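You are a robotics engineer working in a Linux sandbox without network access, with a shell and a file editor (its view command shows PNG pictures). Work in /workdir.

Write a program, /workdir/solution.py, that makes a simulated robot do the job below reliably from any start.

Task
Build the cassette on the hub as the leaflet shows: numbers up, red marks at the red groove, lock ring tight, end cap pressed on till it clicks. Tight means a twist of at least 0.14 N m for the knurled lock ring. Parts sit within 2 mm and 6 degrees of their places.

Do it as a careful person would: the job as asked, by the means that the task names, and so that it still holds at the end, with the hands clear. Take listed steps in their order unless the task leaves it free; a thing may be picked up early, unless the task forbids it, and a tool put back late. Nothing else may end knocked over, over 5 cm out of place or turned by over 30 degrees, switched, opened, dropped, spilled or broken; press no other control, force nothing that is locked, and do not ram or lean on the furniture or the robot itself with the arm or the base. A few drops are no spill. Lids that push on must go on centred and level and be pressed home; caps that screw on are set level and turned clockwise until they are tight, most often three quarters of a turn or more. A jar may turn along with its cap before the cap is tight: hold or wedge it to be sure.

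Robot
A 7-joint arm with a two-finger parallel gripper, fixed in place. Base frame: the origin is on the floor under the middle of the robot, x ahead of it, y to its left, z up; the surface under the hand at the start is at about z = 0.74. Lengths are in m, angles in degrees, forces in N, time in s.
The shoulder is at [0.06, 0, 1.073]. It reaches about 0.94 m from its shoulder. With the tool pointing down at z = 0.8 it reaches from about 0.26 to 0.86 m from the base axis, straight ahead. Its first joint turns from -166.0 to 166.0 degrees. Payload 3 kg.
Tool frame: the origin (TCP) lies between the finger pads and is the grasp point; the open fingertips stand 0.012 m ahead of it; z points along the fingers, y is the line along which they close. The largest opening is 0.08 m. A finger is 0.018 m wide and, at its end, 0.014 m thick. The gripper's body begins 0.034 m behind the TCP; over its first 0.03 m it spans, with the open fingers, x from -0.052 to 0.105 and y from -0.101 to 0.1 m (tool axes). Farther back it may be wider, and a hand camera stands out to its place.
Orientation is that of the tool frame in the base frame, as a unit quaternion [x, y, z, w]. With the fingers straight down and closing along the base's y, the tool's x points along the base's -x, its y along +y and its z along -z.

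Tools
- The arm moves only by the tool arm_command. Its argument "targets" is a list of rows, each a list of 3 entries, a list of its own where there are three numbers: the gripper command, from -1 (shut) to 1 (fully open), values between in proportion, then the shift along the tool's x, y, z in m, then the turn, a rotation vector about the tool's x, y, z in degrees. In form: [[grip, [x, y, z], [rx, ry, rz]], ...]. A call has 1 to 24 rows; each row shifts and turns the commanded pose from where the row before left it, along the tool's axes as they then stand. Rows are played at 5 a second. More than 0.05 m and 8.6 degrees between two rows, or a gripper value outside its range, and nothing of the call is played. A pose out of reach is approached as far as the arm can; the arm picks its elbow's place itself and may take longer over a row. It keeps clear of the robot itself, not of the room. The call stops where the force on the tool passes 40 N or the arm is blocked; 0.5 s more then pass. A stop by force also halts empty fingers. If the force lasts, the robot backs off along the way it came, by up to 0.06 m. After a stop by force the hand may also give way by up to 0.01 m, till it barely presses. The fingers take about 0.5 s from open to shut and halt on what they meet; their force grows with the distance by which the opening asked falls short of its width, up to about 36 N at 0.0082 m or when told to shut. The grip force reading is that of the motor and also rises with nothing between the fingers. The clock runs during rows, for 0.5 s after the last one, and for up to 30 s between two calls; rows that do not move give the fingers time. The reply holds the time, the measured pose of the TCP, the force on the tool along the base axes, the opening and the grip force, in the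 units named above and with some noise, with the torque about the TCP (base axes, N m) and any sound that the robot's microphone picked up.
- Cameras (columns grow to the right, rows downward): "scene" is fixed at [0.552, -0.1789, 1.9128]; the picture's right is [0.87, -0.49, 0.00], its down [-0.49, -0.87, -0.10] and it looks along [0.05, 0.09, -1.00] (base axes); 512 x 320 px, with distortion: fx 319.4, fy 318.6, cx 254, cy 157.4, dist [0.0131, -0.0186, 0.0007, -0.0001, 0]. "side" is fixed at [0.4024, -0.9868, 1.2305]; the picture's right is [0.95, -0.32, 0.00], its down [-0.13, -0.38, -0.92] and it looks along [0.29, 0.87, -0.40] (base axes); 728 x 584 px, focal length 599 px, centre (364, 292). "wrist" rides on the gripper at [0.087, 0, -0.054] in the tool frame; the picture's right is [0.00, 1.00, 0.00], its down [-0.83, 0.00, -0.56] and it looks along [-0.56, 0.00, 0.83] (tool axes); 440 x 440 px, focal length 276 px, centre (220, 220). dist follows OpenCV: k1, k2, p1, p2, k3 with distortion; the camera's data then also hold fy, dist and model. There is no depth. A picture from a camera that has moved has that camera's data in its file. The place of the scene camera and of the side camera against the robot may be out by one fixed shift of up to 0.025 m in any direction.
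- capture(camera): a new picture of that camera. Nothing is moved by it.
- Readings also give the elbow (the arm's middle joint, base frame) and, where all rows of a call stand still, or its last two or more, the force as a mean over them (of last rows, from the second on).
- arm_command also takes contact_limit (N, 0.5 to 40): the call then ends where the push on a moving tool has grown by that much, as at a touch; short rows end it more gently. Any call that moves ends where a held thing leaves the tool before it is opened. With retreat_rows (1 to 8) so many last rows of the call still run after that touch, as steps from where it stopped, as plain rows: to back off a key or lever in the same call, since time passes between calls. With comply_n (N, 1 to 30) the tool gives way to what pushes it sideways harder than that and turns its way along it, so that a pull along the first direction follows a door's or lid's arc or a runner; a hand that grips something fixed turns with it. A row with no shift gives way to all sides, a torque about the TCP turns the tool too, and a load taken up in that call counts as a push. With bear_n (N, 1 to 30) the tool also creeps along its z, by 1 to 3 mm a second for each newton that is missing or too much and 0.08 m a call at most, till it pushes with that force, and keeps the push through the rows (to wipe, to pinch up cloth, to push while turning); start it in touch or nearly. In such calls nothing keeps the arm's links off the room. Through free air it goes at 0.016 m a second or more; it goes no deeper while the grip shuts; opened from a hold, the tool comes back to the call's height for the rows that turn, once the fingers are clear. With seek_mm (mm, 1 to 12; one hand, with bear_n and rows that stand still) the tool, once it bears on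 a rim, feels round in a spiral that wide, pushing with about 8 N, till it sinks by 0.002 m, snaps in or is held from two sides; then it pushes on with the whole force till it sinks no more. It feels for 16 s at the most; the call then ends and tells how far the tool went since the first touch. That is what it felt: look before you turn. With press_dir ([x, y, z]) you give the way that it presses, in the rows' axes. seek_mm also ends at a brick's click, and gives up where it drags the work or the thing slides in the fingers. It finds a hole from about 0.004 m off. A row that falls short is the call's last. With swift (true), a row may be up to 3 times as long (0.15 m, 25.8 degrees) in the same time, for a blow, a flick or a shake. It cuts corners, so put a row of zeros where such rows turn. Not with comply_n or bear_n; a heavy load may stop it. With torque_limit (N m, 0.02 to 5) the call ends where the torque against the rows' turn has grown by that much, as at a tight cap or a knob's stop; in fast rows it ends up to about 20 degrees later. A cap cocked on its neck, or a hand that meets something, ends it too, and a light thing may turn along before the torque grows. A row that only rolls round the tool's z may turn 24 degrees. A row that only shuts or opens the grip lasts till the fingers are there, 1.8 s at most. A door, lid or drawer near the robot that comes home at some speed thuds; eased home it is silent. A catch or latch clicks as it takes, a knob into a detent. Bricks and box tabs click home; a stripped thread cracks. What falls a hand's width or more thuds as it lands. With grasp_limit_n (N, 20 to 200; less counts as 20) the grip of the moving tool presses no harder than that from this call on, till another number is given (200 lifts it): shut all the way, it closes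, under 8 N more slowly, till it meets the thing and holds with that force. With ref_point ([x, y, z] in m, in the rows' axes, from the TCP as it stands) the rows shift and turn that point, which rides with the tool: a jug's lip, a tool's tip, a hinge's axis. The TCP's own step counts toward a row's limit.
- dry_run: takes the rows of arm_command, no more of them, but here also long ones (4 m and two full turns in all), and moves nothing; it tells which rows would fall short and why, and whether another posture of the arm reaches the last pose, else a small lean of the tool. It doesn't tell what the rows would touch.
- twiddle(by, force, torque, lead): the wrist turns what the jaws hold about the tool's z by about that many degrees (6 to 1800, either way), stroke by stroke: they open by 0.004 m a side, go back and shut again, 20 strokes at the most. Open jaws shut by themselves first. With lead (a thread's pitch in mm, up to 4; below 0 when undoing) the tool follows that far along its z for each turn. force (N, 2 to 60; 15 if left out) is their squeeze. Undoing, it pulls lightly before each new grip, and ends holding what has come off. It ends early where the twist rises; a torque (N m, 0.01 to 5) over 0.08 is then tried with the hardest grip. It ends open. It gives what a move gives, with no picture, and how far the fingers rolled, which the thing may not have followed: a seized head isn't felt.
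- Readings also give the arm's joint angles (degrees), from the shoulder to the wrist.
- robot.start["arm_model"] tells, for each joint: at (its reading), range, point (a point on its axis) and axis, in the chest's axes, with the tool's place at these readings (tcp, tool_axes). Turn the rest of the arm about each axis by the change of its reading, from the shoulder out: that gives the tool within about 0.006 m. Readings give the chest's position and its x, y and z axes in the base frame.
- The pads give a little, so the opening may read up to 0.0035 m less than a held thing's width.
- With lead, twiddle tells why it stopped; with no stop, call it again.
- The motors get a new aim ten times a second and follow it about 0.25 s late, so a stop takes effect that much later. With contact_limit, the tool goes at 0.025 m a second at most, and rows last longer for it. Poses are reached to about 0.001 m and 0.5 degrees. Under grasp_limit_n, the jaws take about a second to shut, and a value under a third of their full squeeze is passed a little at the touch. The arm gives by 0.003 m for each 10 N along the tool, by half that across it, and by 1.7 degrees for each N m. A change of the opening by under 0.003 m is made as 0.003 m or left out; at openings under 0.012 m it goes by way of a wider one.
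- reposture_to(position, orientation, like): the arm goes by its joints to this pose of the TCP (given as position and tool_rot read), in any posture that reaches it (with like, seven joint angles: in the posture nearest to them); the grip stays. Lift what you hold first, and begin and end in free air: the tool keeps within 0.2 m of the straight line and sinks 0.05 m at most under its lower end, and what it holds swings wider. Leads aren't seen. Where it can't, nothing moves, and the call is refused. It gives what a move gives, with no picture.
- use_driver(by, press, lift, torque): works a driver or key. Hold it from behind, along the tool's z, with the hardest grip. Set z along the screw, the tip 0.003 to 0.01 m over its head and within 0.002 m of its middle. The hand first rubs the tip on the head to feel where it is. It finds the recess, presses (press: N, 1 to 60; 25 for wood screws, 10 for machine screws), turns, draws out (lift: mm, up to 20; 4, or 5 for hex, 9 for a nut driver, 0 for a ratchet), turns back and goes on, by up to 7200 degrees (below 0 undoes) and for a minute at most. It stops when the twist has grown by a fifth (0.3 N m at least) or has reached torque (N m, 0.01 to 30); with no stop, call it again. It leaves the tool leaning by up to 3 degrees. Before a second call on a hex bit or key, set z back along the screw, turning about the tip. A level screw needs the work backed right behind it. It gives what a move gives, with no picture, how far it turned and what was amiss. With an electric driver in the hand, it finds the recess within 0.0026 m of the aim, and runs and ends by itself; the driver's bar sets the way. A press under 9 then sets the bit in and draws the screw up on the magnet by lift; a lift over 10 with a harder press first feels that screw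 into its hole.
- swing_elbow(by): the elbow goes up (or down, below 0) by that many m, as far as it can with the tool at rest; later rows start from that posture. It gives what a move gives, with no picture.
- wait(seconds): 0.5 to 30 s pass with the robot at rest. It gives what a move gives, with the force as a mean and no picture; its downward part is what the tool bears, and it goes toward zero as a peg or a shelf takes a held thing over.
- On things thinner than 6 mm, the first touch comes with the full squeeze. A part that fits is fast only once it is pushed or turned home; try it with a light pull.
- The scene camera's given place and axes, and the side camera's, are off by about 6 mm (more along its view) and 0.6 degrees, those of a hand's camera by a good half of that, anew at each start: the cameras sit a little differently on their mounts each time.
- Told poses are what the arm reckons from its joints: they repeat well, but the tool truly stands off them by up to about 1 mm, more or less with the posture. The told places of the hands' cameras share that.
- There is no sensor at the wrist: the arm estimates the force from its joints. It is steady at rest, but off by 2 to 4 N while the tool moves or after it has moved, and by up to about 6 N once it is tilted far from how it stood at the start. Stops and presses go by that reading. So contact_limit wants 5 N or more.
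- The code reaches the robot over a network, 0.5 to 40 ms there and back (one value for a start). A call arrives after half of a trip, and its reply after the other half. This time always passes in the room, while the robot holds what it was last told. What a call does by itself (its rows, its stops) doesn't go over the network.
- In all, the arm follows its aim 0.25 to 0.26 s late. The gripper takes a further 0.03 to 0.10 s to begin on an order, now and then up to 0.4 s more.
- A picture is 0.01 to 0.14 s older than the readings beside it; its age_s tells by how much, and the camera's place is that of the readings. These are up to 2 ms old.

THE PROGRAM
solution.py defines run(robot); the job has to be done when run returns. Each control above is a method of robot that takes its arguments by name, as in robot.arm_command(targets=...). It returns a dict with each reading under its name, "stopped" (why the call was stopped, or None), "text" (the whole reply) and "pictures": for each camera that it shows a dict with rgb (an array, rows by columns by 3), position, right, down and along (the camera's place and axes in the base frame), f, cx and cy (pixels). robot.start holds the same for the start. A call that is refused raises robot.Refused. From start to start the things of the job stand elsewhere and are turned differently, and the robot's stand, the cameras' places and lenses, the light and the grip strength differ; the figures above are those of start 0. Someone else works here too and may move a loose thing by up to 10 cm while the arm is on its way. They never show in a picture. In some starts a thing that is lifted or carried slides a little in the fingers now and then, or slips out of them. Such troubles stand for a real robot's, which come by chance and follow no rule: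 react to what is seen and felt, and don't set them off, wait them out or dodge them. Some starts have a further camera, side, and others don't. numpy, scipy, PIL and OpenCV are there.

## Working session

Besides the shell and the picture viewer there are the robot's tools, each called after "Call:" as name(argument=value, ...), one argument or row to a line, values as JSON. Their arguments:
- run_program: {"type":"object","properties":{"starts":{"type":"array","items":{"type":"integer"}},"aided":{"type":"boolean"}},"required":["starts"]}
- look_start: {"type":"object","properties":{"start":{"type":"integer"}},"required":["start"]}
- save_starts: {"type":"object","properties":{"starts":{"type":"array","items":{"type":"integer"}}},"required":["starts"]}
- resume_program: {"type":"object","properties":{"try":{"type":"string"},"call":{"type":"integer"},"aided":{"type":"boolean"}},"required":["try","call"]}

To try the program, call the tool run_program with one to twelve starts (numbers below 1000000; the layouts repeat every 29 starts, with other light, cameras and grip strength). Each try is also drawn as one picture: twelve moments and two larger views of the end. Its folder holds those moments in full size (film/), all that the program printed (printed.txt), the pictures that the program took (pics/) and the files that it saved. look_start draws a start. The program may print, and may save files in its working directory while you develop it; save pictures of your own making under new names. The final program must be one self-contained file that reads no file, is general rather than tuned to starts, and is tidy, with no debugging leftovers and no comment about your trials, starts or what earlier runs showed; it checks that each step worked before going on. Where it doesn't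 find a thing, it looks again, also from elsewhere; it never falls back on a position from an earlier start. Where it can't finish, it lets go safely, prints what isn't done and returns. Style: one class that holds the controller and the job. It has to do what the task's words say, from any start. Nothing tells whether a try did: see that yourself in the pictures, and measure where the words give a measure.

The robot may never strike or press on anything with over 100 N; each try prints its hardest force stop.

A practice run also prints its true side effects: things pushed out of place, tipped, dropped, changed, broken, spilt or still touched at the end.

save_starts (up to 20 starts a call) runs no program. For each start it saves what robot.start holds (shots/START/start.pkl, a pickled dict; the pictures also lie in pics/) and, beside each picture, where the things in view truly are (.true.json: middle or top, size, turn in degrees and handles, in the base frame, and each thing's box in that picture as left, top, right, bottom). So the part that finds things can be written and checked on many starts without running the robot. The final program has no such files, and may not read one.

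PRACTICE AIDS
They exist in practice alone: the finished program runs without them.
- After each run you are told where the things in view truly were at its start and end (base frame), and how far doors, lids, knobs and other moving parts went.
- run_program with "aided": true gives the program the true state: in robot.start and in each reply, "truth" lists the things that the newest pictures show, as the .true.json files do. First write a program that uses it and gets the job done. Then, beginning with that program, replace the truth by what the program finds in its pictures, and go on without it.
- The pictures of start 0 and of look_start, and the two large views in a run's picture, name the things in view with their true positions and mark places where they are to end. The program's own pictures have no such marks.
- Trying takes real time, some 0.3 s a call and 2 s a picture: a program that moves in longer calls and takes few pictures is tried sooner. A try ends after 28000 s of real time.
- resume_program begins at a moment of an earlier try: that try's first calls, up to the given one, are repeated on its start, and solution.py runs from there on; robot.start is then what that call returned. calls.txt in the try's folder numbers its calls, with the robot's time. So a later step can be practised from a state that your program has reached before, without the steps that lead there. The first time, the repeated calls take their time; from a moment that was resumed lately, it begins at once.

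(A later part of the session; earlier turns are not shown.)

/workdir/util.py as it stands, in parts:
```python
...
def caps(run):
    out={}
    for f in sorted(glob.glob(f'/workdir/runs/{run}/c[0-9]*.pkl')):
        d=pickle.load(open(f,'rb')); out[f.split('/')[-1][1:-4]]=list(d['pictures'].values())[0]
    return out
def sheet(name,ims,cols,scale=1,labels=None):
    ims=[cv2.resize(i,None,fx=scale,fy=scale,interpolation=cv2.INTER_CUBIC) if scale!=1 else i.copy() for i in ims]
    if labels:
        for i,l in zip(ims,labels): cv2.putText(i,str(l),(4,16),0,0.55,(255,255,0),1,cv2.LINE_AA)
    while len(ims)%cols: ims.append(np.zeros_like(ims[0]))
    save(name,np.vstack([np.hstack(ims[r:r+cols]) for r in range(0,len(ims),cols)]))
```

```bash
cd /workdir; cat fit0.py; ls runs/006_start0 | head -100; cat runs/006_start0/printed.txt | head -150
```

```text
from util import *
from scipy.optimize import least_squares
from scipy.spatial.transform import Rotation as Rot
from scipy.ndimage import map_coordinates
MOUNT_P=np.array([0.0866,0,-0.0542]); MOUNT_R=np.array([[0,1,0],[-0.8268,0,-0.5624],[-0.5624,0,0.8268]]).T
class View:
    def __init__(s,c,pose=None):
        s.rgb=c['rgb']; M=np.array([c['right'],c['down'],c['along']]).T
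        u,_,v=np.linalg.svd(M); s.M0=u@v; s.p0=np.array(c['position']); s.f=c['f']; s.c=np.array([c['cx'],c['cy']])
        if pose is not None: s.p1=np.array(pose['position'])+s.M0@MOUNT_R.T@MOUNT_P
        s.img=cv2.GaussianBlur(np.sqrt(s.rgb.astype(np.float32)),(0,0),0.7)
        s.cal(np.zeros(6))
    def cal(s,x,mix=0):
        p0=s.p0 if mix==0 else s.p0+mix*(s.p1-s.p0)
        s.p=p0+s.M0@x[:3]; s.M=s.M0@Rot.from_rotvec(x[3:6]).as_matrix(); return s
    def proj(s,P):
        q=(P-s.p)@s.M; return q[...,:2]/q[...,2:]*s.f+s.c
    def sample(s,uv):
        sh=uv.shape[:-1]; uv=uv.reshape(-1,sh[-1],2).astype(np.float32)
        return cv2.remap(s.img,uv[...,0],uv[...,1],cv2.INTER_CUBIC,borderMode=cv2.BORDER_REPLICATE).reshape(*sh,3)
    def edges(s,P,T,w):
        uv=s.proj(P); t=s.proj(P+T*1e-4)-uv; t/=np.linalg.norm(t,axis=1,keepdims=True)+1e-12; n=np.stack([t[:,1],-t[:,0]],1)
        d=np.arange(-w-1,w+1.01,0.5)
        pr=s.sample(uv[:,None]+n[:,None]*d[None,:,None])
        g=np.linalg.norm(pr[:,2:]-pr[:,:-2],axis=2); d=d[1:-1]
        pk=(g[:,1:-1]>=g[:,2:])&(g[:,1:-1]>g[:,:-2])
        sc=g[:,1:-1]*pk*np.exp(-0.5*(d[1:-1]/w)**2); k=sc.argmax(1)+1; i=np.arange(len(k))
        a,b,c=g[i,k-1],g[i,k],g[i,k+1]
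        off=d[k]+0.25*(a-c)/np.minimum(a-2*b+c,-1e-6)
        ok=(sc.max(1)>0.3)&(uv.min(1)>4)&(uv.max(1)<435)&~((uv[:,1]>300)&(abs(uv[:,0]-215)>95))
        return uv+n*np.where(ok,off,0)[:,None],n,ok*np.minimum(b/1.0,1)
def circle(r,z,n=60):
    a=np.linspace(0,2*np.pi,n,endpoint=False); return np.stack([r*np.cos(a),r*np.sin(a),0*a+z],1),np.stack([-np.sin(a),np.cos(a),0*a],1)
def rz(a): c,s=np.cos(a),np.sin(a); return np.array([[c,-s,0],[s,c,0],[0,0,1]])
def sprocket(N,tip=2.0,h=6.3,w1=1.75,w2=3.1,win=9.5,hub=21.8,sp=3.75):
    pr=6.35/np.sin(np.pi/N); R=pr+tip; P=[];T=[]
    for i in range(N):
        M=rz(np.pi/2+2*np.pi*i/N)
        p=[[R,0,0],[R-1,w1,0],[R-1,-w1,0],[R-4,w2,0],[R-4,-w2,0]]; t=[[0,1,0],[-.91,.41,0],[.91,.41,0],[-.9,.44,0],[.9,.44,0]]
        P+=list(np.array(p)@M.T);T+=list(np.array(t)@M.T)
        M=rz(np.pi/2+2*np.pi*(i+.5)/N); P.append(M@[R-h,0,0]);T.append(M@[0,1,0])
    W=pr-win
    if N>=18:
        for i in range(6):
            M=rz(np.pi*i/3)
            for r in np.linspace(23.5,W-2,int((W-22)/4)+1):
                for sg in (1,-1): P.append(M@[r,sg*sp,0]);T.append(M@[-sg,0,0])
            for r,aa in ((hub,[22,30,38]),(W,np.linspace(14,46,6))):
                for a in aa:
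                    Q=M@rz(np.radians(a)); P.append(Q@[r,0,0]);T.append(Q@[0,1,0])
    return np.array(P)*1e-3,np.array(T,float)
def draw(v,P,scale=3,col=(255,255,0)):
    im=cv2.resize(v.rgb,None,fx=scale,fy=scale,interpolation=cv2.INTER_CUBIC)
    for q in v.proj(P):
        if np.isfinite(q).all() and abs(q).max()<1e4: cv2.circle(im,tuple(np.round(((q+.5)*scale-.5)*4).astype(int)),3,col,-1,cv2.LINE_AA,2)
    return im
def views(run):
    out={}
    for f in sorted(glob.glob(f'/workdir/runs/{run}/c[0-9]*.pkl')):
        d=pickle.load(open(f,'rb'))
        if 'wrist' in d['pictures']: out[f.split('/')[-1][1:-4]]=View(d['pictures']['wrist'],d.get('pose'))
    return out
c000_hoverguard.pkl
c001_closedguard.pkl
c002_aboveguard.pkl
c003_lowguard.pkl
c004_inguard.pkl
c005_relguard.pkl
c006_afterguard.pkl
c007_afterguard.pkl
c008_hoverring.pkl
c009_closedring.pkl
c010_aboveshim.pkl
c011_lowshim.pkl
c012_inshim.pkl
c013_relshim.pkl
c014_aftershim.pkl
c015_aftershim.pkl
c016_hover32.pkl
c017_closed32.pkl
c018_above32.pkl
c019_low32.pkl
c020_in32.pkl
c021_rel32.pkl
c022_after32.pkl
c023_after32.pkl
c024_hoverring.pkl
c025_closedring.pkl
c026_abovesp.pkl
c027_lowsp.pkl
c028_insp.pkl
c029_relsp.pkl
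c030_aftersp.pkl
c031_aftersp.pkl
c032_hover29.pkl
c033_closed29.pkl
c034_above29.pkl
c035_low29.pkl
c036_in29.pkl
c037_rel29.pkl
c038_after29.pkl
c039_after29.pkl
c040_hover23.pkl
c041_closed23.pkl
c042_23.pkl
c043_23.pkl
c044_23.pkl
c045_above23.pkl
c046_low23.pkl
c047_in23.pkl
c048_rel23.pkl
c049_after23.pkl
c050_after23.pkl
c051_hover20.pkl
c052_closed20.pkl
c053_20.pkl
c054_20.pkl
c055_20.pkl
c056_above20.pkl
c057_low20.pkl
c058_in20.pkl
c059_rel20.pkl
c060_after20.pkl
c061_after20.pkl
calls.txt
film
film.png
pics
printed.txt
solution.py
go t 2.2 [0.6932, 0.2684, 0.9709] err [ 0.2 -0.6  0.9] 0.11 F [-0.8, -1.1, 1.4] T [0.25, -0.34, 0.08] op 0.0799 0.1 [23.8, 29.9, -1.0, 91.3, 0.6, 58.9, 22.7]
go t 3.0 [0.6935, 0.2694, 0.9694] err [ 0.5  0.4 -0.6] 0.04 F [-0.7, -0.9, 0.9] T [0.19, -0.32, 0.14] op 0.0799 0.1 [24.4, 30.0, -1.7, 91.3, 1.0, 58.8, 27.5]
grip t 3.7 [0.6935, 0.2694, 0.9694]  F [-0.7, -1.0, 0.9] T [0.2, -0.31, 0.13] op 0.063 0.0 [24.4, 30.0, -1.7, 91.3, 1.0, 58.8, 27.4]
go t 5.2 [0.6929, 0.2696, 0.7983] err [-0.1  0.6  0.3] 0.12 F [-0.7, -0.4, 1.4] T [0.18, -0.19, 0.04] op 0.063 0.0 [24.0, 45.4, -1.1, 92.8, 1.2, 41.9, 27.3]
fit [0.695  0.2689 0.766 ] 175.7 0.29
go t 6.1 [0.6951, 0.2686, 0.7854] err [ 0.1 -0.3  0.4] 0.33 F [-0.1, 0.0, 1.5] T [0.08, -0.13, 0.01] op 0.063 0.1 [24.0, 46.9, -1.1, 92.2, 0.9, 40.7, 26.6]
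STOP stopped in row 1: the force on the tool changed by as much as was asked; the commanded pose now lies on the row's line, as far along as the tool got
go t 7.3 [0.6955, 0.2687, 0.7791] err [ 0.5 -0.2  6.1] 0.40 F [-0.1, 0.6, 1.3] T [0.05, 0.01, 0.0] op 0.063 0.1 [23.9, 47.7, -1.1, 91.9, 0.9, 40.0, 26.6]
grip t 8.3 [0.6956, 0.269, 0.7809]  F [0.7, -0.5, 0.8] T [0.25, -0.02, 0.03] op 0.0059 0.0 [23.8, 47.6, -1.0, 91.8, 1.1, 40.5, 26.6]
go t 9.5 [0.6949, 0.2685, 0.7926] err [-0.1 -0.4 -0.4] 0.16 F [-0.6, -0.4, 1.3] T [0.14, -0.16, -0.06] op 0.0 28.4 [23.8, 46.1, -1.0, 92.4, 1.1, 41.3, 26.6]
go t 10.9 [0.6948, 0.2687, 0.8696] err [-0.2 -0.2 -0.4] 0.21 F [-1.1, -2.1, -1.6] T [0.47, -0.22, 0.2] op 0.0 28.8 [23.9, 38.1, -1.1, 93.8, 0.9, 48.0, 26.8]
go t 12.0 [0.6956, 0.2695, 0.9703] err [0.8 0.8 0.3] 0.20 F [-0.4, -0.1, 1.2] T [0.21, -0.12, -0.02] op 0.0 27.6 [23.9, 30.3, -1.1, 90.6, 0.6, 59.1, 27.0]
go t 15.2 [0.6013, -0.1005, 0.971] err [ 0.  -0.5  1. ] 0.18 F [-0.2, 1.3, 0.8] T [0.04, -0.1, 0.08] op 0.0 27.6 [1.2, 7.6, -11.9, 124.9, 2.1, 47.6, -12.1]
in hand shift [-0.17 -0.06  0.72] turn [2.46 0.31 0.53] 0.14
go t 16.6 [0.6019, -0.0988, 0.9172] err [0.5 0.6 7.5] 0.25 F [-6.4, -1.7, 17.8] T [0.32, -0.03, 0.11] op 0.0 28.0 [1.8, 12.9, -11.8, 127.3, 0.8, 39.2, -9.7]
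go t 17.4 [0.6019, -0.0988, 0.9171] err [0.5 0.6 8.4] 0.31 F [-10.9, 2.0, 36.3] T [0.32, 0.06, 0.21] op 0.0 28.5 [1.8, 13.1, -11.8, 127.1, 0.8, 39.5, -9.5]
STOP stopped in row 3: the force on the tool passed its limit at 43 N (the readings are from after the stop); the commanded pose is now the measured one
go t 18.4 [0.6023, -0.098, 0.9172] err [ 0.9  1.4 21.5] 0.16 F [-4.3, 3.5, 7.6] T [0.23, -0.1, 0.18] op 0.0005 1.5 [1.9, 13.0, -11.8, 127.1, 0.5, 39.4, -9.2]
part z [ 0.6016 -0.0988  0.903 ]
grip t 20.9 [0.6022, -0.0979, 0.9172]  F [-1.4, -1.3, 1.1] T [0.23, -0.17, 0.16] op 0.0632 0.0 [1.9, 13.0, -11.8, 127.2, 0.6, 39.4, -9.2]
['chest position: [-0.0001, -0.0001, 1.0731]', 'chest axes: [[1.0, 0.0, 0.0], [0.0, 1.0, 0.0], [0.0, 0.0, 1.0]]', 'stops so far: 2, the hardest at 43 N']
go t 21.9 [0.6017, -0.1004, 0.9388] err [ 0.3 -1.  -1.2] 0.16 F [-0.4, 0.7, 0.4] T [0.0, -0.08, -0.04] op 0.0632 0.0 [1.9, 10.5, -12.0, 126.7, -0.1, 42.2, -9.1]
[]
go t 24.3 [0.5857, 0.1986, 0.9705] err [-0.3  0.6  0.5] 0.00 F [-1.7, -1.2, 0.7] T [0.26, -0.13, 0.2] op 0.0632 0.0 [19.8, 9.5, 1.5, 122.0, -3.5, 49.1, 24.3]
go t 25.0 [0.5868, 0.1976, 0.9707] err [ 0.8 -0.4  0.7] 0.43 F [-0.4, -0.9, 0.5] T [0.16, -0.14, 0.07] op 0.0632 0.1 [19.0, 9.2, 1.7, 122.6, -0.8, 47.9, 21.2]
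grip t 26.0 [0.5868, 0.1976, 0.9707]  F [-0.5, -0.8, 0.5] T [0.15, -0.15, 0.07] op 0.05 0.0 [19.0, 9.3, 1.7, 122.6, -0.8, 47.9, 21.2]
go t 27.5 [0.5849, 0.1992, 0.7983] err [-1.1  1.2 -0.7] 0.38 F [-0.6, 1.2, 1.4] T [0.13, -0.18, 0.1] op 0.05 0.0 [18.8, 29.0, 1.8, 123.9, -1.2, 27.2, 21.3]
fit [0.5873 0.1982 0.766 ] 200.3 0.87
go t 28.4 [0.5872, 0.1977, 0.7861] err [-0.1 -0.5  0.1] 0.58 F [-0.6, 0.2, -0.1] T [0.24, -0.08, 0.05] op 0.05 0.1 [19.1, 30.9, 1.3, 123.0, -1.4, 26.5, 22.0]
go t 29.4 [0.5872, 0.1984, 0.7741] err [-0.1  0.2  0.1] 0.38 F [-0.3, -0.5, 0.5] T [0.25, -0.08, 0.09] op 0.05 0.2 [19.1, 32.5, 1.3, 122.9, -1.7, 24.3, 21.7]
grip t 30.8 [0.587, 0.1986, 0.7742]  F [-0.8, -0.6, 0.6] T [0.28, -0.15, 0.07] op 0.0416 35.9 [19.2, 32.5, 1.3, 122.9, -1.7, 24.3, 21.7]
go t 32.2 [0.5877, 0.1978, 0.7944] err [ 0.4 -0.4  0.4] 0.49 F [-0.9, 0.0, -0.3] T [0.31, -0.25, 0.09] op 0.0416 35.6 [18.9, 29.8, 1.5, 123.1, -1.5, 27.4, 21.4]
go t 33.5 [0.5861, 0.1984, 0.8689] err [-1.2  0.2 -1.1] 0.26 F [-1.0, 0.2, 0.2] T [0.11, -0.22, 0.13] op 0.0416 36.0 [18.9, 19.9, 1.7, 125.0, -1.3, 35.0, 21.6]
go t 34.7 [0.5859, 0.1981, 0.9706] err [-0.2 -0.3  0.6] 0.00 F [-0.3, 0.4, -0.3] T [0.04, -0.14, 0.03] op 0.0416 36.1 [18.6, 9.2, 2.1, 122.6, -0.7, 48.0, 21.1]
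go t 37.2 [0.6006, -0.0995, 0.9689] err [ 0.2  0.3 -1.1] 0.26 F [-0.6, -0.1, 1.1] T [0.24, -0.08, 0.04] op 0.0416 36.1 [0.3, 7.6, -10.8, 125.3, 1.9, 47.0, -11.9]
in hand shift [0.49 0.39 0.02] turn [-0.01 -0.27  0.01] 0.86
go t 38.7 [0.6009, -0.1004, 0.9037] err [ 0.9 -0.2  0. ] 0.46 F [-0.6, -0.8, 0.5] T [0.24, -0.1, 0.07] op 0.0416 36.2 [-0.5, 14.4, -10.1, 127.2, 4.8, 38.4, -14.0]
go t 39.4 [0.6001, -0.1, 0.9029] err [0.1 0.2 0.2] 0.54 F [-0.5, -1.2, 1.0] T [0.27, -0.07, 0.02] op 0.0416 35.6 [-0.3, 14.6, -10.2, 126.9, 4.3, 39.1, -13.6]
go t 41.4 [0.6, -0.1004, 0.8907] err [ 0.  -0.2  1. ] 0.56 F [2.0, -1.9, 2.4] T [0.25, -0.21, 0.17] op 0.0416 36.2 [-0.6, 15.7, -9.9, 127.8, 4.9, 36.2, -14.3]
part z [ 0.6008 -0.1004  0.8825]
grip t 42.8 [0.5992, -0.1002, 0.8896]  F [-1.2, -0.5, 1.3] T [0.31, -0.22, 0.14] op 0.0497 0.0 [-0.6, 15.7, -9.9, 128.0, 4.9, 36.0, -14.3]
['chest position: [-0.0001, -0.0001, 1.0731]', 'chest axes: [[1.0, 0.0, 0.0], [0.0, 1.0, 0.0], [0.0, 0.0, 1.0]]', 'stops so far: 2, the hardest at 43 N']
go t 44.0 [0.6007, -0.1, 0.94] err [0.7 0.2 0. ] 0.41 F [-0.3, -1.1, -1.3] T [0.19, -0.15, 0.03] op 0.0497 0.1 [-0.3, 10.5, -10.4, 126.2, 3.3, 43.5, -13.2]
[('gold shim', [0.6, -0.101, 0.853], -100.0, 0, [0.852, 0.854])]
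go t 46.1 [0.6455, -0.3036, 0.9712] err [-1.3 -1.   1.2] 0.16 F [0.0, -1.5, 1.1] T [0.24, -0.07, 0.07] op 0.0497 0.0 [-12.5, 25.9, -17.2, 99.0, 9.4, 56.6, -33.5]
go t 47.2 [0.6466, -0.302, 0.9699] err [-0.2  0.6 -0.1] 0.59 F [-0.4, -1.4, 1.1] T [0.37, -0.23, 0.1] op 0.0497 0.1 [-9.6, 26.3, -20.1, 99.1, 10.2, 56.4, -15.0]
grip t 48.2 [0.6465, -0.3022, 0.9707]  F [0.1, -0.1, 0.1] T [0.19, -0.11, 0.09] op 0.0126 0.0 [-9.7, 26.3, -20.0, 99.1, 10.1, 56.5, -15.5]
go t 49.7 [0.6479, -0.3027, 0.7978] err [ 1.1 -0.1 -0.2] 0.26 F [0.2, -0.4, 1.0] T [0.16, -0.03, 0.06] op 0.0126 0.1 [-13.4, 42.7, -15.0, 100.0, 15.7, 39.4, -18.8]
fit [ 0.6835 -0.314   0.766 ] 162.0 0.55
go t 50.6 [0.648, -0.302, 0.7848] err [-0.3  0.6 -0.2] 0.24 F [-0.1, -1.0, 1.4] T [0.26, -0.09, 0.16] op 0.0126 0.0 [-14.0, 44.1, -14.2, 99.5, 16.4, 38.4, -19.4]
go t 51.7 [0.6485, -0.3028, 0.7731] err [ 0.2 -0.2  0.1] 0.24 F [-1.8, -1.4, 0.9] T [0.31, -0.25, 0.13] op 0.0126 0.1 [-14.4, 45.7, -13.8, 98.8, 16.7, 37.6, -19.5]
grip t 53.0 [0.6482, -0.3027, 0.7728]  F [-0.8, 0.0, -0.5] T [0.23, -0.14, 0.15] op 0.0061 35.9 [-14.4, 45.5, -13.8, 99.3, 16.8, 36.8, -19.7]
go t 54.6 [0.6483, -0.303, 0.793] err [-0.  -0.4 -0. ] 0.33 F [-0.9, -0.4, -0.9] T [0.22, -0.06, -0.01] op 0.0061 36.1 [-13.6, 43.4, -14.8, 99.6, 15.6, 39.3, -18.7]
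go t 56.0 [0.6478, -0.3019, 0.8698] err [-0.5  0.7 -0.2] 0.35 F [-1.1, -0.9, -0.5] T [0.26, -0.28, 0.11] op 0.0061 36.1 [-12.4, 34.9, -16.5, 101.1, 13.4, 46.1, -17.5]
go t 57.1 [0.6485, -0.3017, 0.9701] err [0.7 0.2 0.1] 0.11 F [-0.7, -1.4, 0.2] T [0.28, -0.12, -0.01] op 0.0061 35.9 [-11.2, 26.4, -18.4, 98.6, 9.9, 56.8, -15.3]
go t 59.3 [0.5645, -0.1, 0.9691] err [ 0.9  0.3 -0.9] 0.52 F [0.5, -1.2, 0.4] T [0.42, 0.05, 0.11] op 0.0061 36.6 [0.9, 2.0, -12.2, 132.6, 0.3, 45.1, -11.1]
in hand shift [-1.43  0.07  0.02] turn [ 0.2  -0.38  0.15] 0.34
go t 60.7 [0.5655, -0.1001, 0.9029] err [0.4 0.2 0.4] 0.57 F [-0.4, -0.9, 0.2] T [0.28, -0.14, 0.05] op 0.0061 36.0 [0.3, 9.6, -11.4, 134.4, 3.8, 35.9, -14.1]
go t 61.5 [0.5654, -0.1004, 0.9016] err [ 0.3 -0.1  0.1] 0.26 F [-1.0, -1.6, 0.9] T [0.36, -0.16, 0.15] op 0.0061 35.6 [0.5, 9.9, -11.6, 134.3, 3.0, 36.0, -12.9]
STOP stopped in row 5: the force on the tool changed by as much as was asked; the commanded pose now lies on the row's line, as far along as the tool got
go t 63.1 [0.5652, -0.101, 0.8968] err [ 0.1 -0.7  8.3] 0.32 F [0.4, -0.3, -0.4] T [0.23, -0.2, 0.13] op 0.0061 35.7 [0.3, 10.4, -11.4, 134.5, 3.7, 35.2, -13.5]
part z [ 0.6008 -0.1011  0.8899]
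grip t 64.5 [0.5653, -0.101, 0.8968]  F [0.2, -0.5, 0.5] T [0.31, -0.11, 0.17] op 0.0131 0.1 [0.2, 10.6, -11.3, 134.1, 3.9, 35.9, -13.7]
['chest position: [-0.0001, -0.0001, 1.0731]', 'chest axes: [[1.0, 0.0, 0.0], [0.0, 1.0, 0.0], [0.0, 0.0, 1.0]]', 'stops so far: 2, the hardest at 43 N']
go t 65.8 [0.5645, -0.1001, 0.9408] err [-0.6  0.2  0.8] 0.42 F [0.0, -1.1, 0.9] T [0.23, -0.19, 0.09] op 0.0131 0.0 [0.7, 5.1, -11.9, 133.6, 1.0, 41.3, -11.3]
[('gold shim', [0.6, -0.101, 0.853], -100.0, 0, [0.852, 0.854]), ('thirty-two tooth sprocket', [0.6, -0.101, 0.89], -91.0, 4, [0.882, 0.898])]
go t 68.0 [0.4712, -0.3906, 0.9699] err [ 1.2 -0.6 -0.1] 0.26 F [-0.5, 0.7, 0.7] T [0.25, -0.12, 0.1] op 0.0131 0.1 [-19.1, 11.1, -25.1, 121.4, 6.3, 48.5, -47.6]
go t 68.8 [0.4702, -0.3898, 0.9698] err [ 0.2  0.2 -0.2] 0.43 F [-1.4, 0.2, 0.2] T [0.32, -0.28, 0.08] op 0.0131 0.1 [-19.0, 10.9, -25.1, 121.8, 6.0, 48.2, -47.9]
grip t 69.7 [0.4703, -0.3898, 0.9697]  F [-1.3, 0.3, 0.0] T [0.31, -0.27, 0.08] op 0.05 0.1 [-19.0, 10.9, -25.1, 121.8, 6.0, 48.2, -47.9]
go t 71.3 [0.4693, -0.3896, 0.7993] err [-0.7  0.4  0.3] 0.38 F [-0.7, -1.1, 0.6] T [0.25, -0.24, 0.08] op 0.05 0.1 [-24.7, 30.8, -17.6, 122.7, 18.3, 29.0, -55.8]
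fit [ 0.4696 -0.3881  0.766 ] 184.9 0.87
go t 72.3 [0.47, -0.3878, 0.7856] err [ 0.4  0.3 -0.4] 0.34 F [0.3, -0.9, 1.8] T [0.19, -0.17, 0.13] op 0.05 0.1 [-25.9, 32.5, -16.2, 122.2, 19.4, 27.8, -57.2]
go t 73.3 [0.4694, -0.3883, 0.7743] err [-0.2 -0.2  0.3] 0.28 F [-0.3, -1.1, 1.2] T [0.14, -0.11, 0.12] op 0.05 0.1 [-26.0, 34.1, -15.9, 121.8, 19.8, 26.5, -56.9]
grip t 75.2 [0.4693, -0.3881, 0.7745]  F [-0.4, -0.8, 0.2] T [0.14, -0.15, 0.1] op 0.0414 36.2 [-26.1, 34.0, -15.8, 121.9, 19.9, 26.5, -57.0]
go t 76.6 [0.47, -0.388, 0.7939] err [ 0.4  0.1 -0.1] 0.34 F [-1.6, 0.7, 0.7] T [0.0, -0.19, 0.01] op 0.0414 36.0 [-25.3, 31.3, -16.8, 122.7, 18.5, 28.4, -56.5]
go t 77.9 [0.4688, -0.3876, 0.8701] err [-0.8  0.5  0.1] 0.26 F [-1.4, -1.4, -0.3] T [0.31, -0.24, -0.05] op 0.0414 35.5 [-22.2, 21.4, -21.0, 124.4, 12.9, 36.1, -52.1]
go t 79.2 [0.4699, -0.3878, 0.9703] err [ 1.1 -0.2  0.3] 0.00 F [-1.2, -1.3, 0.0] T [0.22, -0.15, 0.09] op 0.0414 35.9 [-20.0, 10.5, -24.0, 122.0, 5.7, 48.4, -47.3]
go t 82.0 [0.6, -0.1001, 0.9698] err [-0.4  0.1 -0.2] 0.23 F [-0.7, -1.5, 1.0] T [0.41, -0.19, 0.12] op 0.0414 36.1 [-1.0, 7.4, -9.6, 125.3, 1.7, 47.3, -11.5]
in hand shift [ 0.36 -0.47  0.23] turn [ 0.24 -0.13  0.  ] 0.87
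go t 83.4 [0.5997, -0.0999, 0.9039] err [-0.4 -0.2  0.1] 0.11 F [-1.1, -0.4, 4.3] T [0.37, -0.28, 0.13] op 0.0414 36.3 [-1.4, 14.2, -9.1, 127.2, 2.9, 38.9, -12.2]
go t 84.2 [0.5997, -0.0998, 0.9039] err [-0.4 -0.1  1.1] 0.22 F [-1.0, -0.2, 4.4] T [0.37, -0.27, 0.13] op 0.0414 36.6 [-1.4, 14.3, -9.1, 127.2, 2.9, 38.9, -12.2]
STOP stopped in row 2: the force on the tool changed by as much as was asked; the commanded pose now lies on the row's line, as far along as the tool got
go t 85.2 [0.6001, -0.1, 0.9042] err [-0.  -0.3 14.4] 0.15 F [-1.2, 0.0, 1.6] T [0.28, -0.3, 0.18] op 0.0414 35.9 [-1.5, 14.3, -9.0, 127.0, 3.1, 39.2, -12.5]
part z [ 0.6007 -0.1005  0.8959]
grip t 86.6 [0.6, -0.1001, 0.9034]  F [-1.7, -0.9, 0.3] T [0.36, -0.39, 0.17] op 0.0504 0.1 [-1.5, 14.4, -9.0, 127.0, 3.2, 39.0, -12.5]
['chest position: [-0.0001, -0.0001, 1.0731]', 'chest axes: [[1.0, 0.0, 0.0], [0.0, 1.0, 0.0], [0.0, 0.0, 1.0]]', 'stops so far: 2, the hardest at 43 N']
go t 87.6 [0.6001, -0.0996, 0.9405] err [-0.   0.1  0.5] 0.15 F [-1.5, 0.0, -0.6] T [0.24, -0.2, -0.02] op 0.0504 0.1 [-1.2, 10.4, -9.3, 126.1, 2.0, 43.9, -11.7]
[('gold shim', [0.6, -0.101, 0.853], -100.0, 0, [0.852, 0.854]), ('thirty-two tooth sprocket', [0.599, -0.101, 0.89], -92.0, 8, [0.877, 0.903]), ('black spacer', [0.6, -0.101, 0.892], -74.0, 8, [0.887, 0.897])]
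go t 90.3 [0.6887, 0.103, 0.9696] err [ 0.7 -1.  -0.4] 0.00 F [-0.5, 0.0, -0.5] T [0.2, -0.11, 0.06] op 0.0504 0.1 [10.9, 21.3, -1.7, 104.9, 0.6, 54.1, 9.0]
go t 92.0 [0.6883, 0.1037, 0.9697] err [ 0.3 -0.3 -0.3] 0.18 F [-1.1, -0.1, -0.7] T [0.15, -0.27, -0.06] op 0.0504 0.0 [5.2, 21.2, 4.6, 105.2, -2.2, 53.7, -34.1]
grip t 93.5 [0.6878, 0.1052, 0.9697]  F [-1.1, -1.1, -0.1] T [0.32, -0.33, 0.0] op 0.0504 0.0 [5.3, 21.2, 4.6, 105.3, -2.2, 53.7, -34.0]
go t 95.1 [0.689, 0.1043, 0.7994] err [1.  0.3 1.4] 0.18 F [0.0, -1.3, 1.1] T [0.31, -0.04, 0.03] op 0.0504 0.1 [5.9, 38.1, 3.7, 106.5, -4.1, 35.5, -32.8]
fit [0.6901 0.1046 0.766 ] 224.8 0.68
go t 96.0 [0.6895, 0.1041, 0.7844] err [-0.6 -0.5 -0.6] 0.44 F [-0.4, -0.2, 2.1] T [0.26, -0.06, 0.17] op 0.0504 0.0 [5.5, 39.9, 3.9, 106.1, -4.0, 33.9, -33.2]
go t 97.0 [0.6897, 0.105, 0.7724] err [-0.4  0.4 -0.6] 0.19 F [-1.4, -0.2, 1.5] T [0.18, -0.24, 0.15] op 0.0504 0.0 [6.1, 41.5, 3.5, 105.3, -4.4, 33.4, -32.6]
grip t 98.3 [0.6897, 0.1047, 0.7723]  F [-1.8, -0.6, -0.2] T [0.17, -0.28, 0.14] op 0.043 35.5 [6.0, 41.5, 3.5, 105.2, -4.4, 33.5, -32.6]
go t 99.9 [0.6907, 0.1042, 0.7938] err [ 0.6 -0.4  0.8] 0.30 F [-0.5, -0.5, -1.2] T [0.2, -0.15, -0.03] op 0.043 35.7 [5.9, 39.0, 3.6, 105.9, -4.1, 35.3, -32.4]
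go t 101.3 [0.6892, 0.1041, 0.8699] err [-0.9 -0.5 -0.1] 0.28 F [-1.5, -1.8, -0.3] T [0.38, -0.28, 0.01] op 0.043 36.1 [5.2, 30.3, 4.5, 107.4, -3.4, 42.6, -32.8]
go t 102.4 [0.6894, 0.1039, 0.9697] err [ 0.2 -0.2 -0.3] 0.66 F [-0.4, -0.2, -1.4] T [0.15, -0.21, 0.02] op 0.043 35.7 [4.3, 21.3, 5.5, 105.1, -2.1, 53.5, -34.3]
go t 104.6 [0.5992, -0.0997, 0.9709] err [-1.3  0.1  0.9] 0.63 F [0.3, -0.2, -0.1] T [0.3, -0.11, 0.15] op 0.043 36.1 [-4.2, 7.3, -6.2, 125.1, 0.3, 47.9, -10.5]
in hand shift [ 0.98  0.31 -0.06] turn [-0.05  0.17  0.49] 0.58
go t 106.0 [0.6003, -0.0994, 0.9046] err [0.8 0.7 2.7] 0.49 F [-0.5, -0.8, 6.7] T [0.09, -0.16, 0.17] op 0.043 35.8 [-4.8, 14.1, -5.7, 127.4, 2.8, 38.3, -12.4]
go t 106.8 [0.6004, -0.0994, 0.9044] err [0.9 0.7 3.5] 0.47 F [-0.6, 2.1, 13.6] T [0.2, -0.24, 0.16] op 0.043 36.4 [-4.7, 14.2, -5.7, 127.4, 2.5, 38.2, -12.1]
STOP stopped in row 3: the force on the tool changed by as much as was asked; the commanded pose now lies on the row's line, as far along as the tool got
go t 108.0 [0.6002, -0.1006, 0.9047] err [ 0.7 -0.5 16.8] 0.35 F [-1.0, -0.5, 3.1] T [0.17, -0.05, 0.14] op 0.043 35.8 [-4.6, 14.2, -5.9, 127.1, 2.0, 38.9, -11.8]
part z [ 0.6014 -0.1007  0.8983]
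grip t 109.2 [0.5995, -0.1001, 0.9038]  F [0.4, -1.4, 0.6] T [0.19, 0.01, 0.11] op 0.052 0.1 [-4.7, 14.3, -5.8, 126.9, 2.2, 39.4, -12.0]
['chest position: [-0.0001, -0.0001, 1.0731]', 'chest axes: [[1.0, 0.0, 0.0], [0.0, 1.0, 0.0], [0.0, 0.0, 1.0]]', 'stops so far: 2, the hardest at 43 N']
go t 110.2 [0.5992, -0.1, 0.9401] err [-0.3  0.1  0.1] 0.43 F [-0.5, -0.3, 0.6] T [0.17, -0.01, 0.0] op 0.052 0.2 [-4.4, 10.2, -6.2, 126.5, 1.3, 43.4, -10.8]
[('gold shim', [0.6, -0.101, 0.853], -100.0, 0, [0.852, 0.854]), ('thirty-two tooth sprocket', [0.599, -0.101, 0.89], -92.0, 6, [0.879, 0.901]), ('twenty-nine tooth sprocket', [0.6, -0.1, 0.894], -90.0, 6, [0.885, 0.904]), ('black spacer', [0.6, -0.101, 0.892], -73.0, 6, [0.888, 0.896])]
go t 112.1 [0.5022, 0.113, 0.9698] err [-1.6  0.8 -0.2] 0.16 F [-0.6, -0.3, 1.4] T [0.26, -0.23, 0.15] op 0.052 0.0 [8.5, -7.1, 5.9, 143.1, 0.6, 44.0, 14.5]
go t 113.0 [0.5051, 0.1117, 0.9705] err [ 1.3 -0.5  0.5] 0.17 F [0.2, -1.3, 0.7] T [0.34, -0.02, 0.14] op 0.052 0.0 [7.4, -6.8, 6.7, 142.9, 1.2, 43.8, 28.2]
grip t 114.0 [0.5048, 0.1113, 0.9704]  F [-0.4, -0.6, 0.8] T [0.27, -0.06, 0.14] op 0.0799 0.2 [7.4, -6.9, 6.6, 142.9, 1.2, 43.7, 28.1]
go t 115.5 [0.5034, 0.1124, 0.7964] err [-0.4  0.2  0.4] 0.17 F [-1.4, 0.4, 1.2] T [0.08, -0.19, 0.14] op 0.0799 0.1 [8.5, 18.6, 4.8, 144.5, -5.0, 16.9, 32.8]
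fit [0.5443 0.1023 0.766 ] 149.8 0.86
go t 116.4 [0.5066, 0.1129, 0.7819] err [ 0.5  0.2 -1.1] 0.26 F [-0.9, -0.5, 1.1] T [0.12, -0.21, 0.14] op 0.0799 0.0 [9.0, 21.4, 4.2, 143.4, -5.5, 15.3, 33.2]
go t 117.4 [0.5065, 0.1124, 0.7712] err [ 0.4 -0.3  0.2] 0.25 F [-0.4, -0.6, 0.6] T [0.2, -0.2, 0.16] op 0.0799 0.1 [9.8, 23.2, 3.3, 142.8, -6.0, 14.1, 34.0]
grip t 118.9 [0.5041, 0.1133, 0.7712]  F [-4.3, 0.7, 0.2] T [0.16, -0.13, 0.18] op 0.0 27.8 [9.8, 23.1, 3.5, 143.0, -5.9, 14.5, 33.9]
go t 120.3 [0.5079, 0.1122, 0.7918] err [ 1.8 -0.5  0.8] 0.23 F [-0.6, 0.3, -0.7] T [0.11, -0.1, 0.03] op 0.0 28.2 [9.0, 19.7, 4.1, 143.7, -5.3, 16.6, 33.1]
go t 121.7 [0.5057, 0.1129, 0.87] err [-0.4  0.2  0. ] 0.26 F [-0.8, 0.1, -0.2] T [0.1, -0.21, 0.04] op 0.0 28.4 [7.6, 6.7, 6.4, 145.4, -1.0, 28.0, 30.0]
in hand shift [0.66 0.83 0.45] turn [ 1.27 -0.98 -0.19] 0.09
in hand shift [-2.65  0.22  0.39] turn [2.48 0.06 0.19] 0.12
go t 133.7 [0.5054, 0.113, 0.97] err [-0.6  0.2  0. ] 0.00 F [-0.6, -2.1, 0.0] T [0.37, -0.22, 0.11] op 0.0 28.0 [7.6, -6.7, 6.6, 142.7, 1.4, 43.9, 28.3]
go t 135.9 [0.5599, -0.1121, 0.9702] err [-0.6 -1.2  0.2] 0.32 F [-0.3, 0.2, -0.1] T [-0.01, -0.09, 0.13] op 0.0 28.4 [-4.1, 1.8, -8.5, 132.4, 0.2, 46.1, -27.8]
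in hand shift [-6.17 -1.77  1.83] turn [-2.15  1.27  1.11] 0.12
go t 137.3 [0.5667, -0.1087, 0.8999] err [ 0.3 -0.1  2.1] 0.56 F [-4.2, -0.9, 4.6] T [0.39, -0.23, 0.2] op 0.0 27.8 [-4.5, 10.3, -7.6, 134.1, 4.9, 35.2, -30.0]
go t 138.1 [0.5669, -0.1085, 0.899] err [0.5 0.1 2.2] 0.57 F [-3.0, -1.6, 8.4] T [0.48, -0.13, 0.2] op 0.0 27.9 [-4.8, 10.3, -7.5, 134.4, 6.0, 34.5, -30.5]
STOP stopped in row 3: the force on the tool changed by as much as was asked; the commanded pose now lies on the row's line, as far along as the tool got
go t 139.3 [0.5669, -0.1083, 0.8981] err [ 0.5  0.3 14.3] 0.57 F [-1.0, -1.1, 0.7] T [0.41, -0.08, 0.12] op 0.0 28.3 [-4.9, 10.3, -7.4, 134.5, 6.1, 34.3, -30.6]
part z [ 0.6013 -0.1001  0.8961]
grip t 140.9 [0.5668, -0.1081, 0.8985]  F [-0.2, -0.7, -0.4] T [0.31, -0.06, 0.13] op 0.0799 0.0 [-4.9, 10.3, -7.3, 134.3, 6.2, 34.8, -31.1]
['chest position: [-0.0001, -0.0001, 1.0731]', 'chest axes: [[1.0, 0.0, 0.0], [0.0, 1.0, 0.0], [0.0, 0.0, 1.0]]', 'stops so far: 2, the hardest at 43 N']
go t 142.3 [0.5664, -0.1088, 0.9391] err [-0.  -0.2 -0.9] 0.28 F [-0.3, -1.0, -0.7] T [0.3, -0.12, 0.07] op 0.0799 0.1 [-4.7, 5.5, -7.8, 133.3, 3.8, 40.6, -29.2]
[('gold shim', [0.6, -0.101, 0.853], -100.0, 0, [0.852, 0.854]), ('thirty-two tooth sprocket', [0.599, -0.101, 0.891], -91.0, 24, [0.856, 0.926]), ('twenty-nine tooth sprocket', [0.594, -0.106, 0.893], -88.0, 24, [0.862, 0.924]), ('black spacer', [0.593, -0.105, 0.89], -79.0, 24, [0.88, 0.901])]
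go t 145.2 [0.6005, -0.515, 0.9692] err [-0.1 -0.6 -0.8] 0.23 F [0.1, -0.4, 1.4] T [0.29, 0.0, 0.05] op 0.0799 0.1 [-34.2, 43.4, -14.7, 70.3, 12.9, 68.3, -63.8]
go t 146.5 [0.6001, -0.5146, 0.9695] err [-0.5 -0.2 -0.5] 0.42 F [0.3, -1.2, 0.7] T [0.3, -0.15, 0.07] op 0.0799 0.0 [-30.4, 43.4, -19.5, 71.4, 14.7, 67.3, -37.4]
grip t 147.3 [0.6001, -0.5146, 0.9693]  F [0.3, -1.3, 1.1] T [0.31, -0.14, 0.08] op 0.0799 0.0 [-30.4, 43.4, -19.5, 71.4, 14.6, 67.3, -37.5]
go t 148.8 [0.6008, -0.5151, 0.7971] err [ 0.2 -0.7  1.1] 0.12 F [-1.0, -1.2, 1.0] T [0.27, -0.17, 0.07] op 0.0799 0.2 [-32.3, 57.5, -16.0, 72.5, 16.9, 52.3, -38.6]
fit [ 0.6251 -0.5195  0.766 ] 257.0 0.87
go t 149.7 [0.5995, -0.514, 0.7825] err [-1.2 -0.1 -0.5] 0.11 F [-1.2, -0.4, 0.9] T [0.2, -0.22, 0.05] op 0.0799 0.0 [-31.2, 59.0, -17.5, 72.4, 19.1, 51.4, -39.6]
go t 150.7 [0.6014, -0.5131, 0.77] err [ 0.7  0.8 -1. ] 0.16 F [-0.3, -0.6, 0.4] T [0.21, -0.06, 0.0] op 0.0799 0.1 [-31.4, 60.7, -17.1, 71.2, 19.2, 50.9, -39.4]
grip t 152.0 [0.6009, -0.5133, 0.7702]  F [-0.8, -0.1, 0.3] T [0.23, -0.01, 0.02] op 0.0752 35.7 [-31.4, 60.6, -17.2, 71.4, 19.2, 50.8, -39.4]
go t 153.7 [0.6016, -0.5139, 0.7907] err [ 0.9  0.  -0.3] 0.20 F [-1.0, -0.9, -0.6] T [0.13, -0.14, 0.0] op 0.0725 35.7 [-31.2, 58.4, -17.5, 72.2, 18.7, 52.2, -39.2]
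go t 155.2 [0.6, -0.514, 0.8708] err [-0.7 -0.1  0.8] 0.47 F [-1.7, -0.6, -0.5] T [0.24, -0.17, 0.06] op 0.0725 34.9 [-30.7, 50.4, -18.5, 74.1, 17.1, 58.3, -38.9]
in hand shift [ 1.8  -0.81 -2.19] turn [1.65 1.21 0.68] 0.27
in hand shift [ 1.63 -0.57 -0.32] turn [-3.38  0.11  0.27] 0.24
go t 167.4 [0.6001, -0.5136, 0.9704] err [0.2 0.5 0.4] 0.11 F [-0.5, 1.0, 0.2] T [0.07, -0.2, 0.08] op 0.0725 35.6 [-30.4, 43.5, -19.6, 71.0, 14.8, 68.0, -37.5]
go t 170.9 [0.5999, -0.0758, 0.9693] err [-1.4 -0.6 -0.7] 0.37 F [-1.2, -1.0, -0.4] T [0.37, -0.31, 0.05] op 0.0725 35.7 [14.4, 7.4, -22.6, 125.9, 3.8, 47.4, 79.0]
in hand shift [ 0.73  2.12 -0.25] turn [ 3.11 -2.49  1.47] 0.25
STOP stopped in row 4: the held thing left the tool; the commanded pose is now the measured one
```

```bash
cd /workdir; python -c "
from util import *
c=caps('006_start0')
ks=[k for k in c if k[:3] in ('040','041','042','043','051','052','053','054','055','056','057','058')]
print(ks)
sheet('s',[cv2.resize(c[k]['rgb'],(440,440)) for k in ks],4,1,ks)
"; tail -30 runs/006_start0/printed.txt
```

```text
['040_hover23', '041_closed23', '042_23', '043_23', '051_hover20', '052_closed20', '053_20', '054_20', '055_20', '056_above20', '057_low20', '058_in20']
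part z [ 0.6013 -0.1001  0.8961]
grip t 140.9 [0.5668, -0.1081, 0.8985]  F [-0.2, -0.7, -0.4] T [0.31, -0.06, 0.13] op 0.0799 0.0 [-4.9, 10.3, -7.3, 134.3, 6.2, 34.8, -31.1]
['chest position: [-0.0001, -0.0001, 1.0731]', 'chest axes: [[1.0, 0.0, 0.0], [0.0, 1.0, 0.0], [0.0, 0.0, 1.0]]', 'stops so far: 2, the hardest at 43 N']
go t 142.3 [0.5664, -0.1088, 0.9391] err [-0.  -0.2 -0.9] 0.28 F [-0.3, -1.0, -0.7] T [0.3, -0.12, 0.07] op 0.0799 0.1 [-4.7, 5.5, -7.8, 133.3, 3.8, 40.6, -29.2]
[('gold shim', [0.6, -0.101, 0.853], -100.0, 0, [0.852, 0.854]), ('thirty-two tooth sprocket', [0.599, -0.101, 0.891], -91.0, 24, [0.856, 0.926]), ('twenty-nine tooth sprocket', [0.594, -0.106, 0.893], -88.0, 24, [0.862, 0.924]), ('black spacer', [0.593, -0.105, 0.89], -79.0, 24, [0.88, 0.901])]
go t 145.2 [0.6005, -0.515, 0.9692] err [-0.1 -0.6 -0.8] 0.23 F [0.1, -0.4, 1.4] T [0.29, 0.0, 0.05] op 0.0799 0.1 [-34.2, 43.4, -14.7, 70.3, 12.9, 68.3, -63.8]
go t 146.5 [0.6001, -0.5146, 0.9695] err [-0.5 -0.2 -0.5] 0.42 F [0.3, -1.2, 0.7] T [0.3, -0.15, 0.07] op 0.0799 0.0 [-30.4, 43.4, -19.5, 71.4, 14.7, 67.3, -37.4]
grip t 147.3 [0.6001, -0.5146, 0.9693]  F [0.3, -1.3, 1.1] T [0.31, -0.14, 0.08] op 0.0799 0.0 [-30.4, 43.4, -19.5, 71.4, 14.6, 67.3, -37.5]
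go t 148.8 [0.6008, -0.5151, 0.7971] err [ 0.2 -0.7  1.1] 0.12 F [-1.0, -1.2, 1.0] T [0.27, -0.17, 0.07] op 0.0799 0.2 [-32.3, 57.5, -16.0, 72.5, 16.9, 52.3, -38.6]
fit [ 0.6251 -0.5195  0.766 ] 257.0 0.87
go t 149.7 [0.5995, -0.514, 0.7825] err [-1.2 -0.1 -0.5] 0.11 F [-1.2, -0.4, 0.9] T [0.2, -0.22, 0.05] op 0.0799 0.0 [-31.2, 59.0, -17.5, 72.4, 19.1, 51.4, -39.6]
go t 150.7 [0.6014, -0.5131, 0.77] err [ 0.7  0.8 -1. ] 0.16 F [-0.3, -0.6, 0.4] T [0.21, -0.06, 0.0] op 0.0799 0.1 [-31.4, 60.7, -17.1, 71.2, 19.2, 50.9, -39.4]
grip t 152.0 [0.6009, -0.5133, 0.7702]  F [-0.8, -0.1, 0.3] T [0.23, -0.01, 0.02] op 0.0752 35.7 [-31.4, 60.6, -17.2, 71.4, 19.2, 50.8, -39.4]
go t 153.7 [0.6016, -0.5139, 0.7907] err [ 0.9  0.  -0.3] 0.20 F [-1.0, -0.9, -0.6] T [0.13, -0.14, 0.0] op 0.0725 35.7 [-31.2, 58.4, -17.5, 72.2, 18.7, 52.2, -39.2]
go t 155.2 [0.6, -0.514, 0.8708] err [-0.7 -0.1  0.8] 0.47 F [-1.7, -0.6, -0.5] T [0.24, -0.17, 0.06] op 0.0725 34.9 [-30.7, 50.4, -18.5, 74.1, 17.1, 58.3, -38.9]
in hand shift [ 1.8  -0.81 -2.19] turn [1.65 1.21 0.68] 0.27
in hand shift [ 1.63 -0.57 -0.32] turn [-3.38  0.11  0.27] 0.24
go t 167.4 [0.6001, -0.5136, 0.9704] err [0.2 0.5 0.4] 0.11 F [-0.5, 1.0, 0.2] T [0.07, -0.2, 0.08] op 0.0725 35.6 [-30.4, 43.5, -19.6, 71.0, 14.8, 68.0, -37.5]
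go t 170.9 [0.5999, -0.0758, 0.9693] err [-1.4 -0.6 -0.7] 0.37 F [-1.2, -1.0, -0.4] T [0.37, -0.31, 0.05] op 0.0725 35.7 [14.4, 7.4, -22.6, 125.9, 3.8, 47.4, 79.0]
in hand shift [ 0.73  2.12 -0.25] turn [ 3.11 -2.49  1.47] 0.25
STOP stopped in row 4: the held thing left the tool; the commanded pose is now the measured one
go t 172.6 [0.6022, -0.0773, 0.9071] err [ 0.8 -0.1  8.4] 0.68 F [-1.3, -1.1, 0.7] T [0.19, -0.25, 0.04] op 0.0 26.6 [17.4, 15.7, -25.1, 125.9, 5.8, 41.9, 80.1]
go t 173.3 [0.6017, -0.077, 0.9022] err [0.3 0.2 4.5] 0.39 F [-5.3, -0.5, 11.0] T [0.14, -0.26, 0.1] op 0.0 27.0 [17.6, 16.2, -25.2, 126.2, 5.4, 41.1, 80.6]
STOP stopped in row 3: the force on the tool changed by as much as was asked; the commanded pose now lies on the row's line, as far along as the tool got
go t 174.5 [0.6016, -0.0769, 0.9023] err [ 0.2  0.3 17.6] 0.23 F [-2.1, -0.5, 2.9] T [0.21, -0.23, 0.1] op 0.0 26.6 [17.6, 16.2, -25.1, 126.1, 5.4, 41.4, 80.6]
part z [ 0.601  -0.0999  0.8991]
grip t 176.1 [0.6009, -0.0771, 0.9022]  F [-1.7, -1.8, 0.9] T [0.28, -0.1, 0.04] op 0.0797 0.0 [17.6, 16.2, -25.1, 126.1, 5.4, 41.6, 80.7]
['chest position: [-0.0001, -0.0001, 1.0731]', 'chest axes: [[1.0, 0.0, 0.0], [0.0, 1.0, 0.0], [0.0, 0.0, 1.0]]', 'stops so far: 2, the hardest at 43 N']
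go t 177.1 [0.6017, -0.0769, 0.9394] err [ 0.3  0.3 -0.6] 0.15 F [-1.0, -1.6, -0.6] T [0.35, -0.17, -0.13] op 0.0799 0.1 [18.3, 12.1, -26.1, 125.1, 2.8, 46.3, 82.2]
[('gold shim', [0.6, -0.101, 0.853], -100.0, 0, [0.852, 0.854]), ('thirty-two tooth sprocket', [0.6, -0.095, 0.888], -101.0, 29, [0.85, 0.926]), ('twenty-nine tooth sprocket', [0.604, -0.094, 0.892], -111.0, 27, [0.858, 0.927]), ('black spacer', [0.601, -0.092, 0.888], -93.0, 29, [0.877, 0.9])]
```

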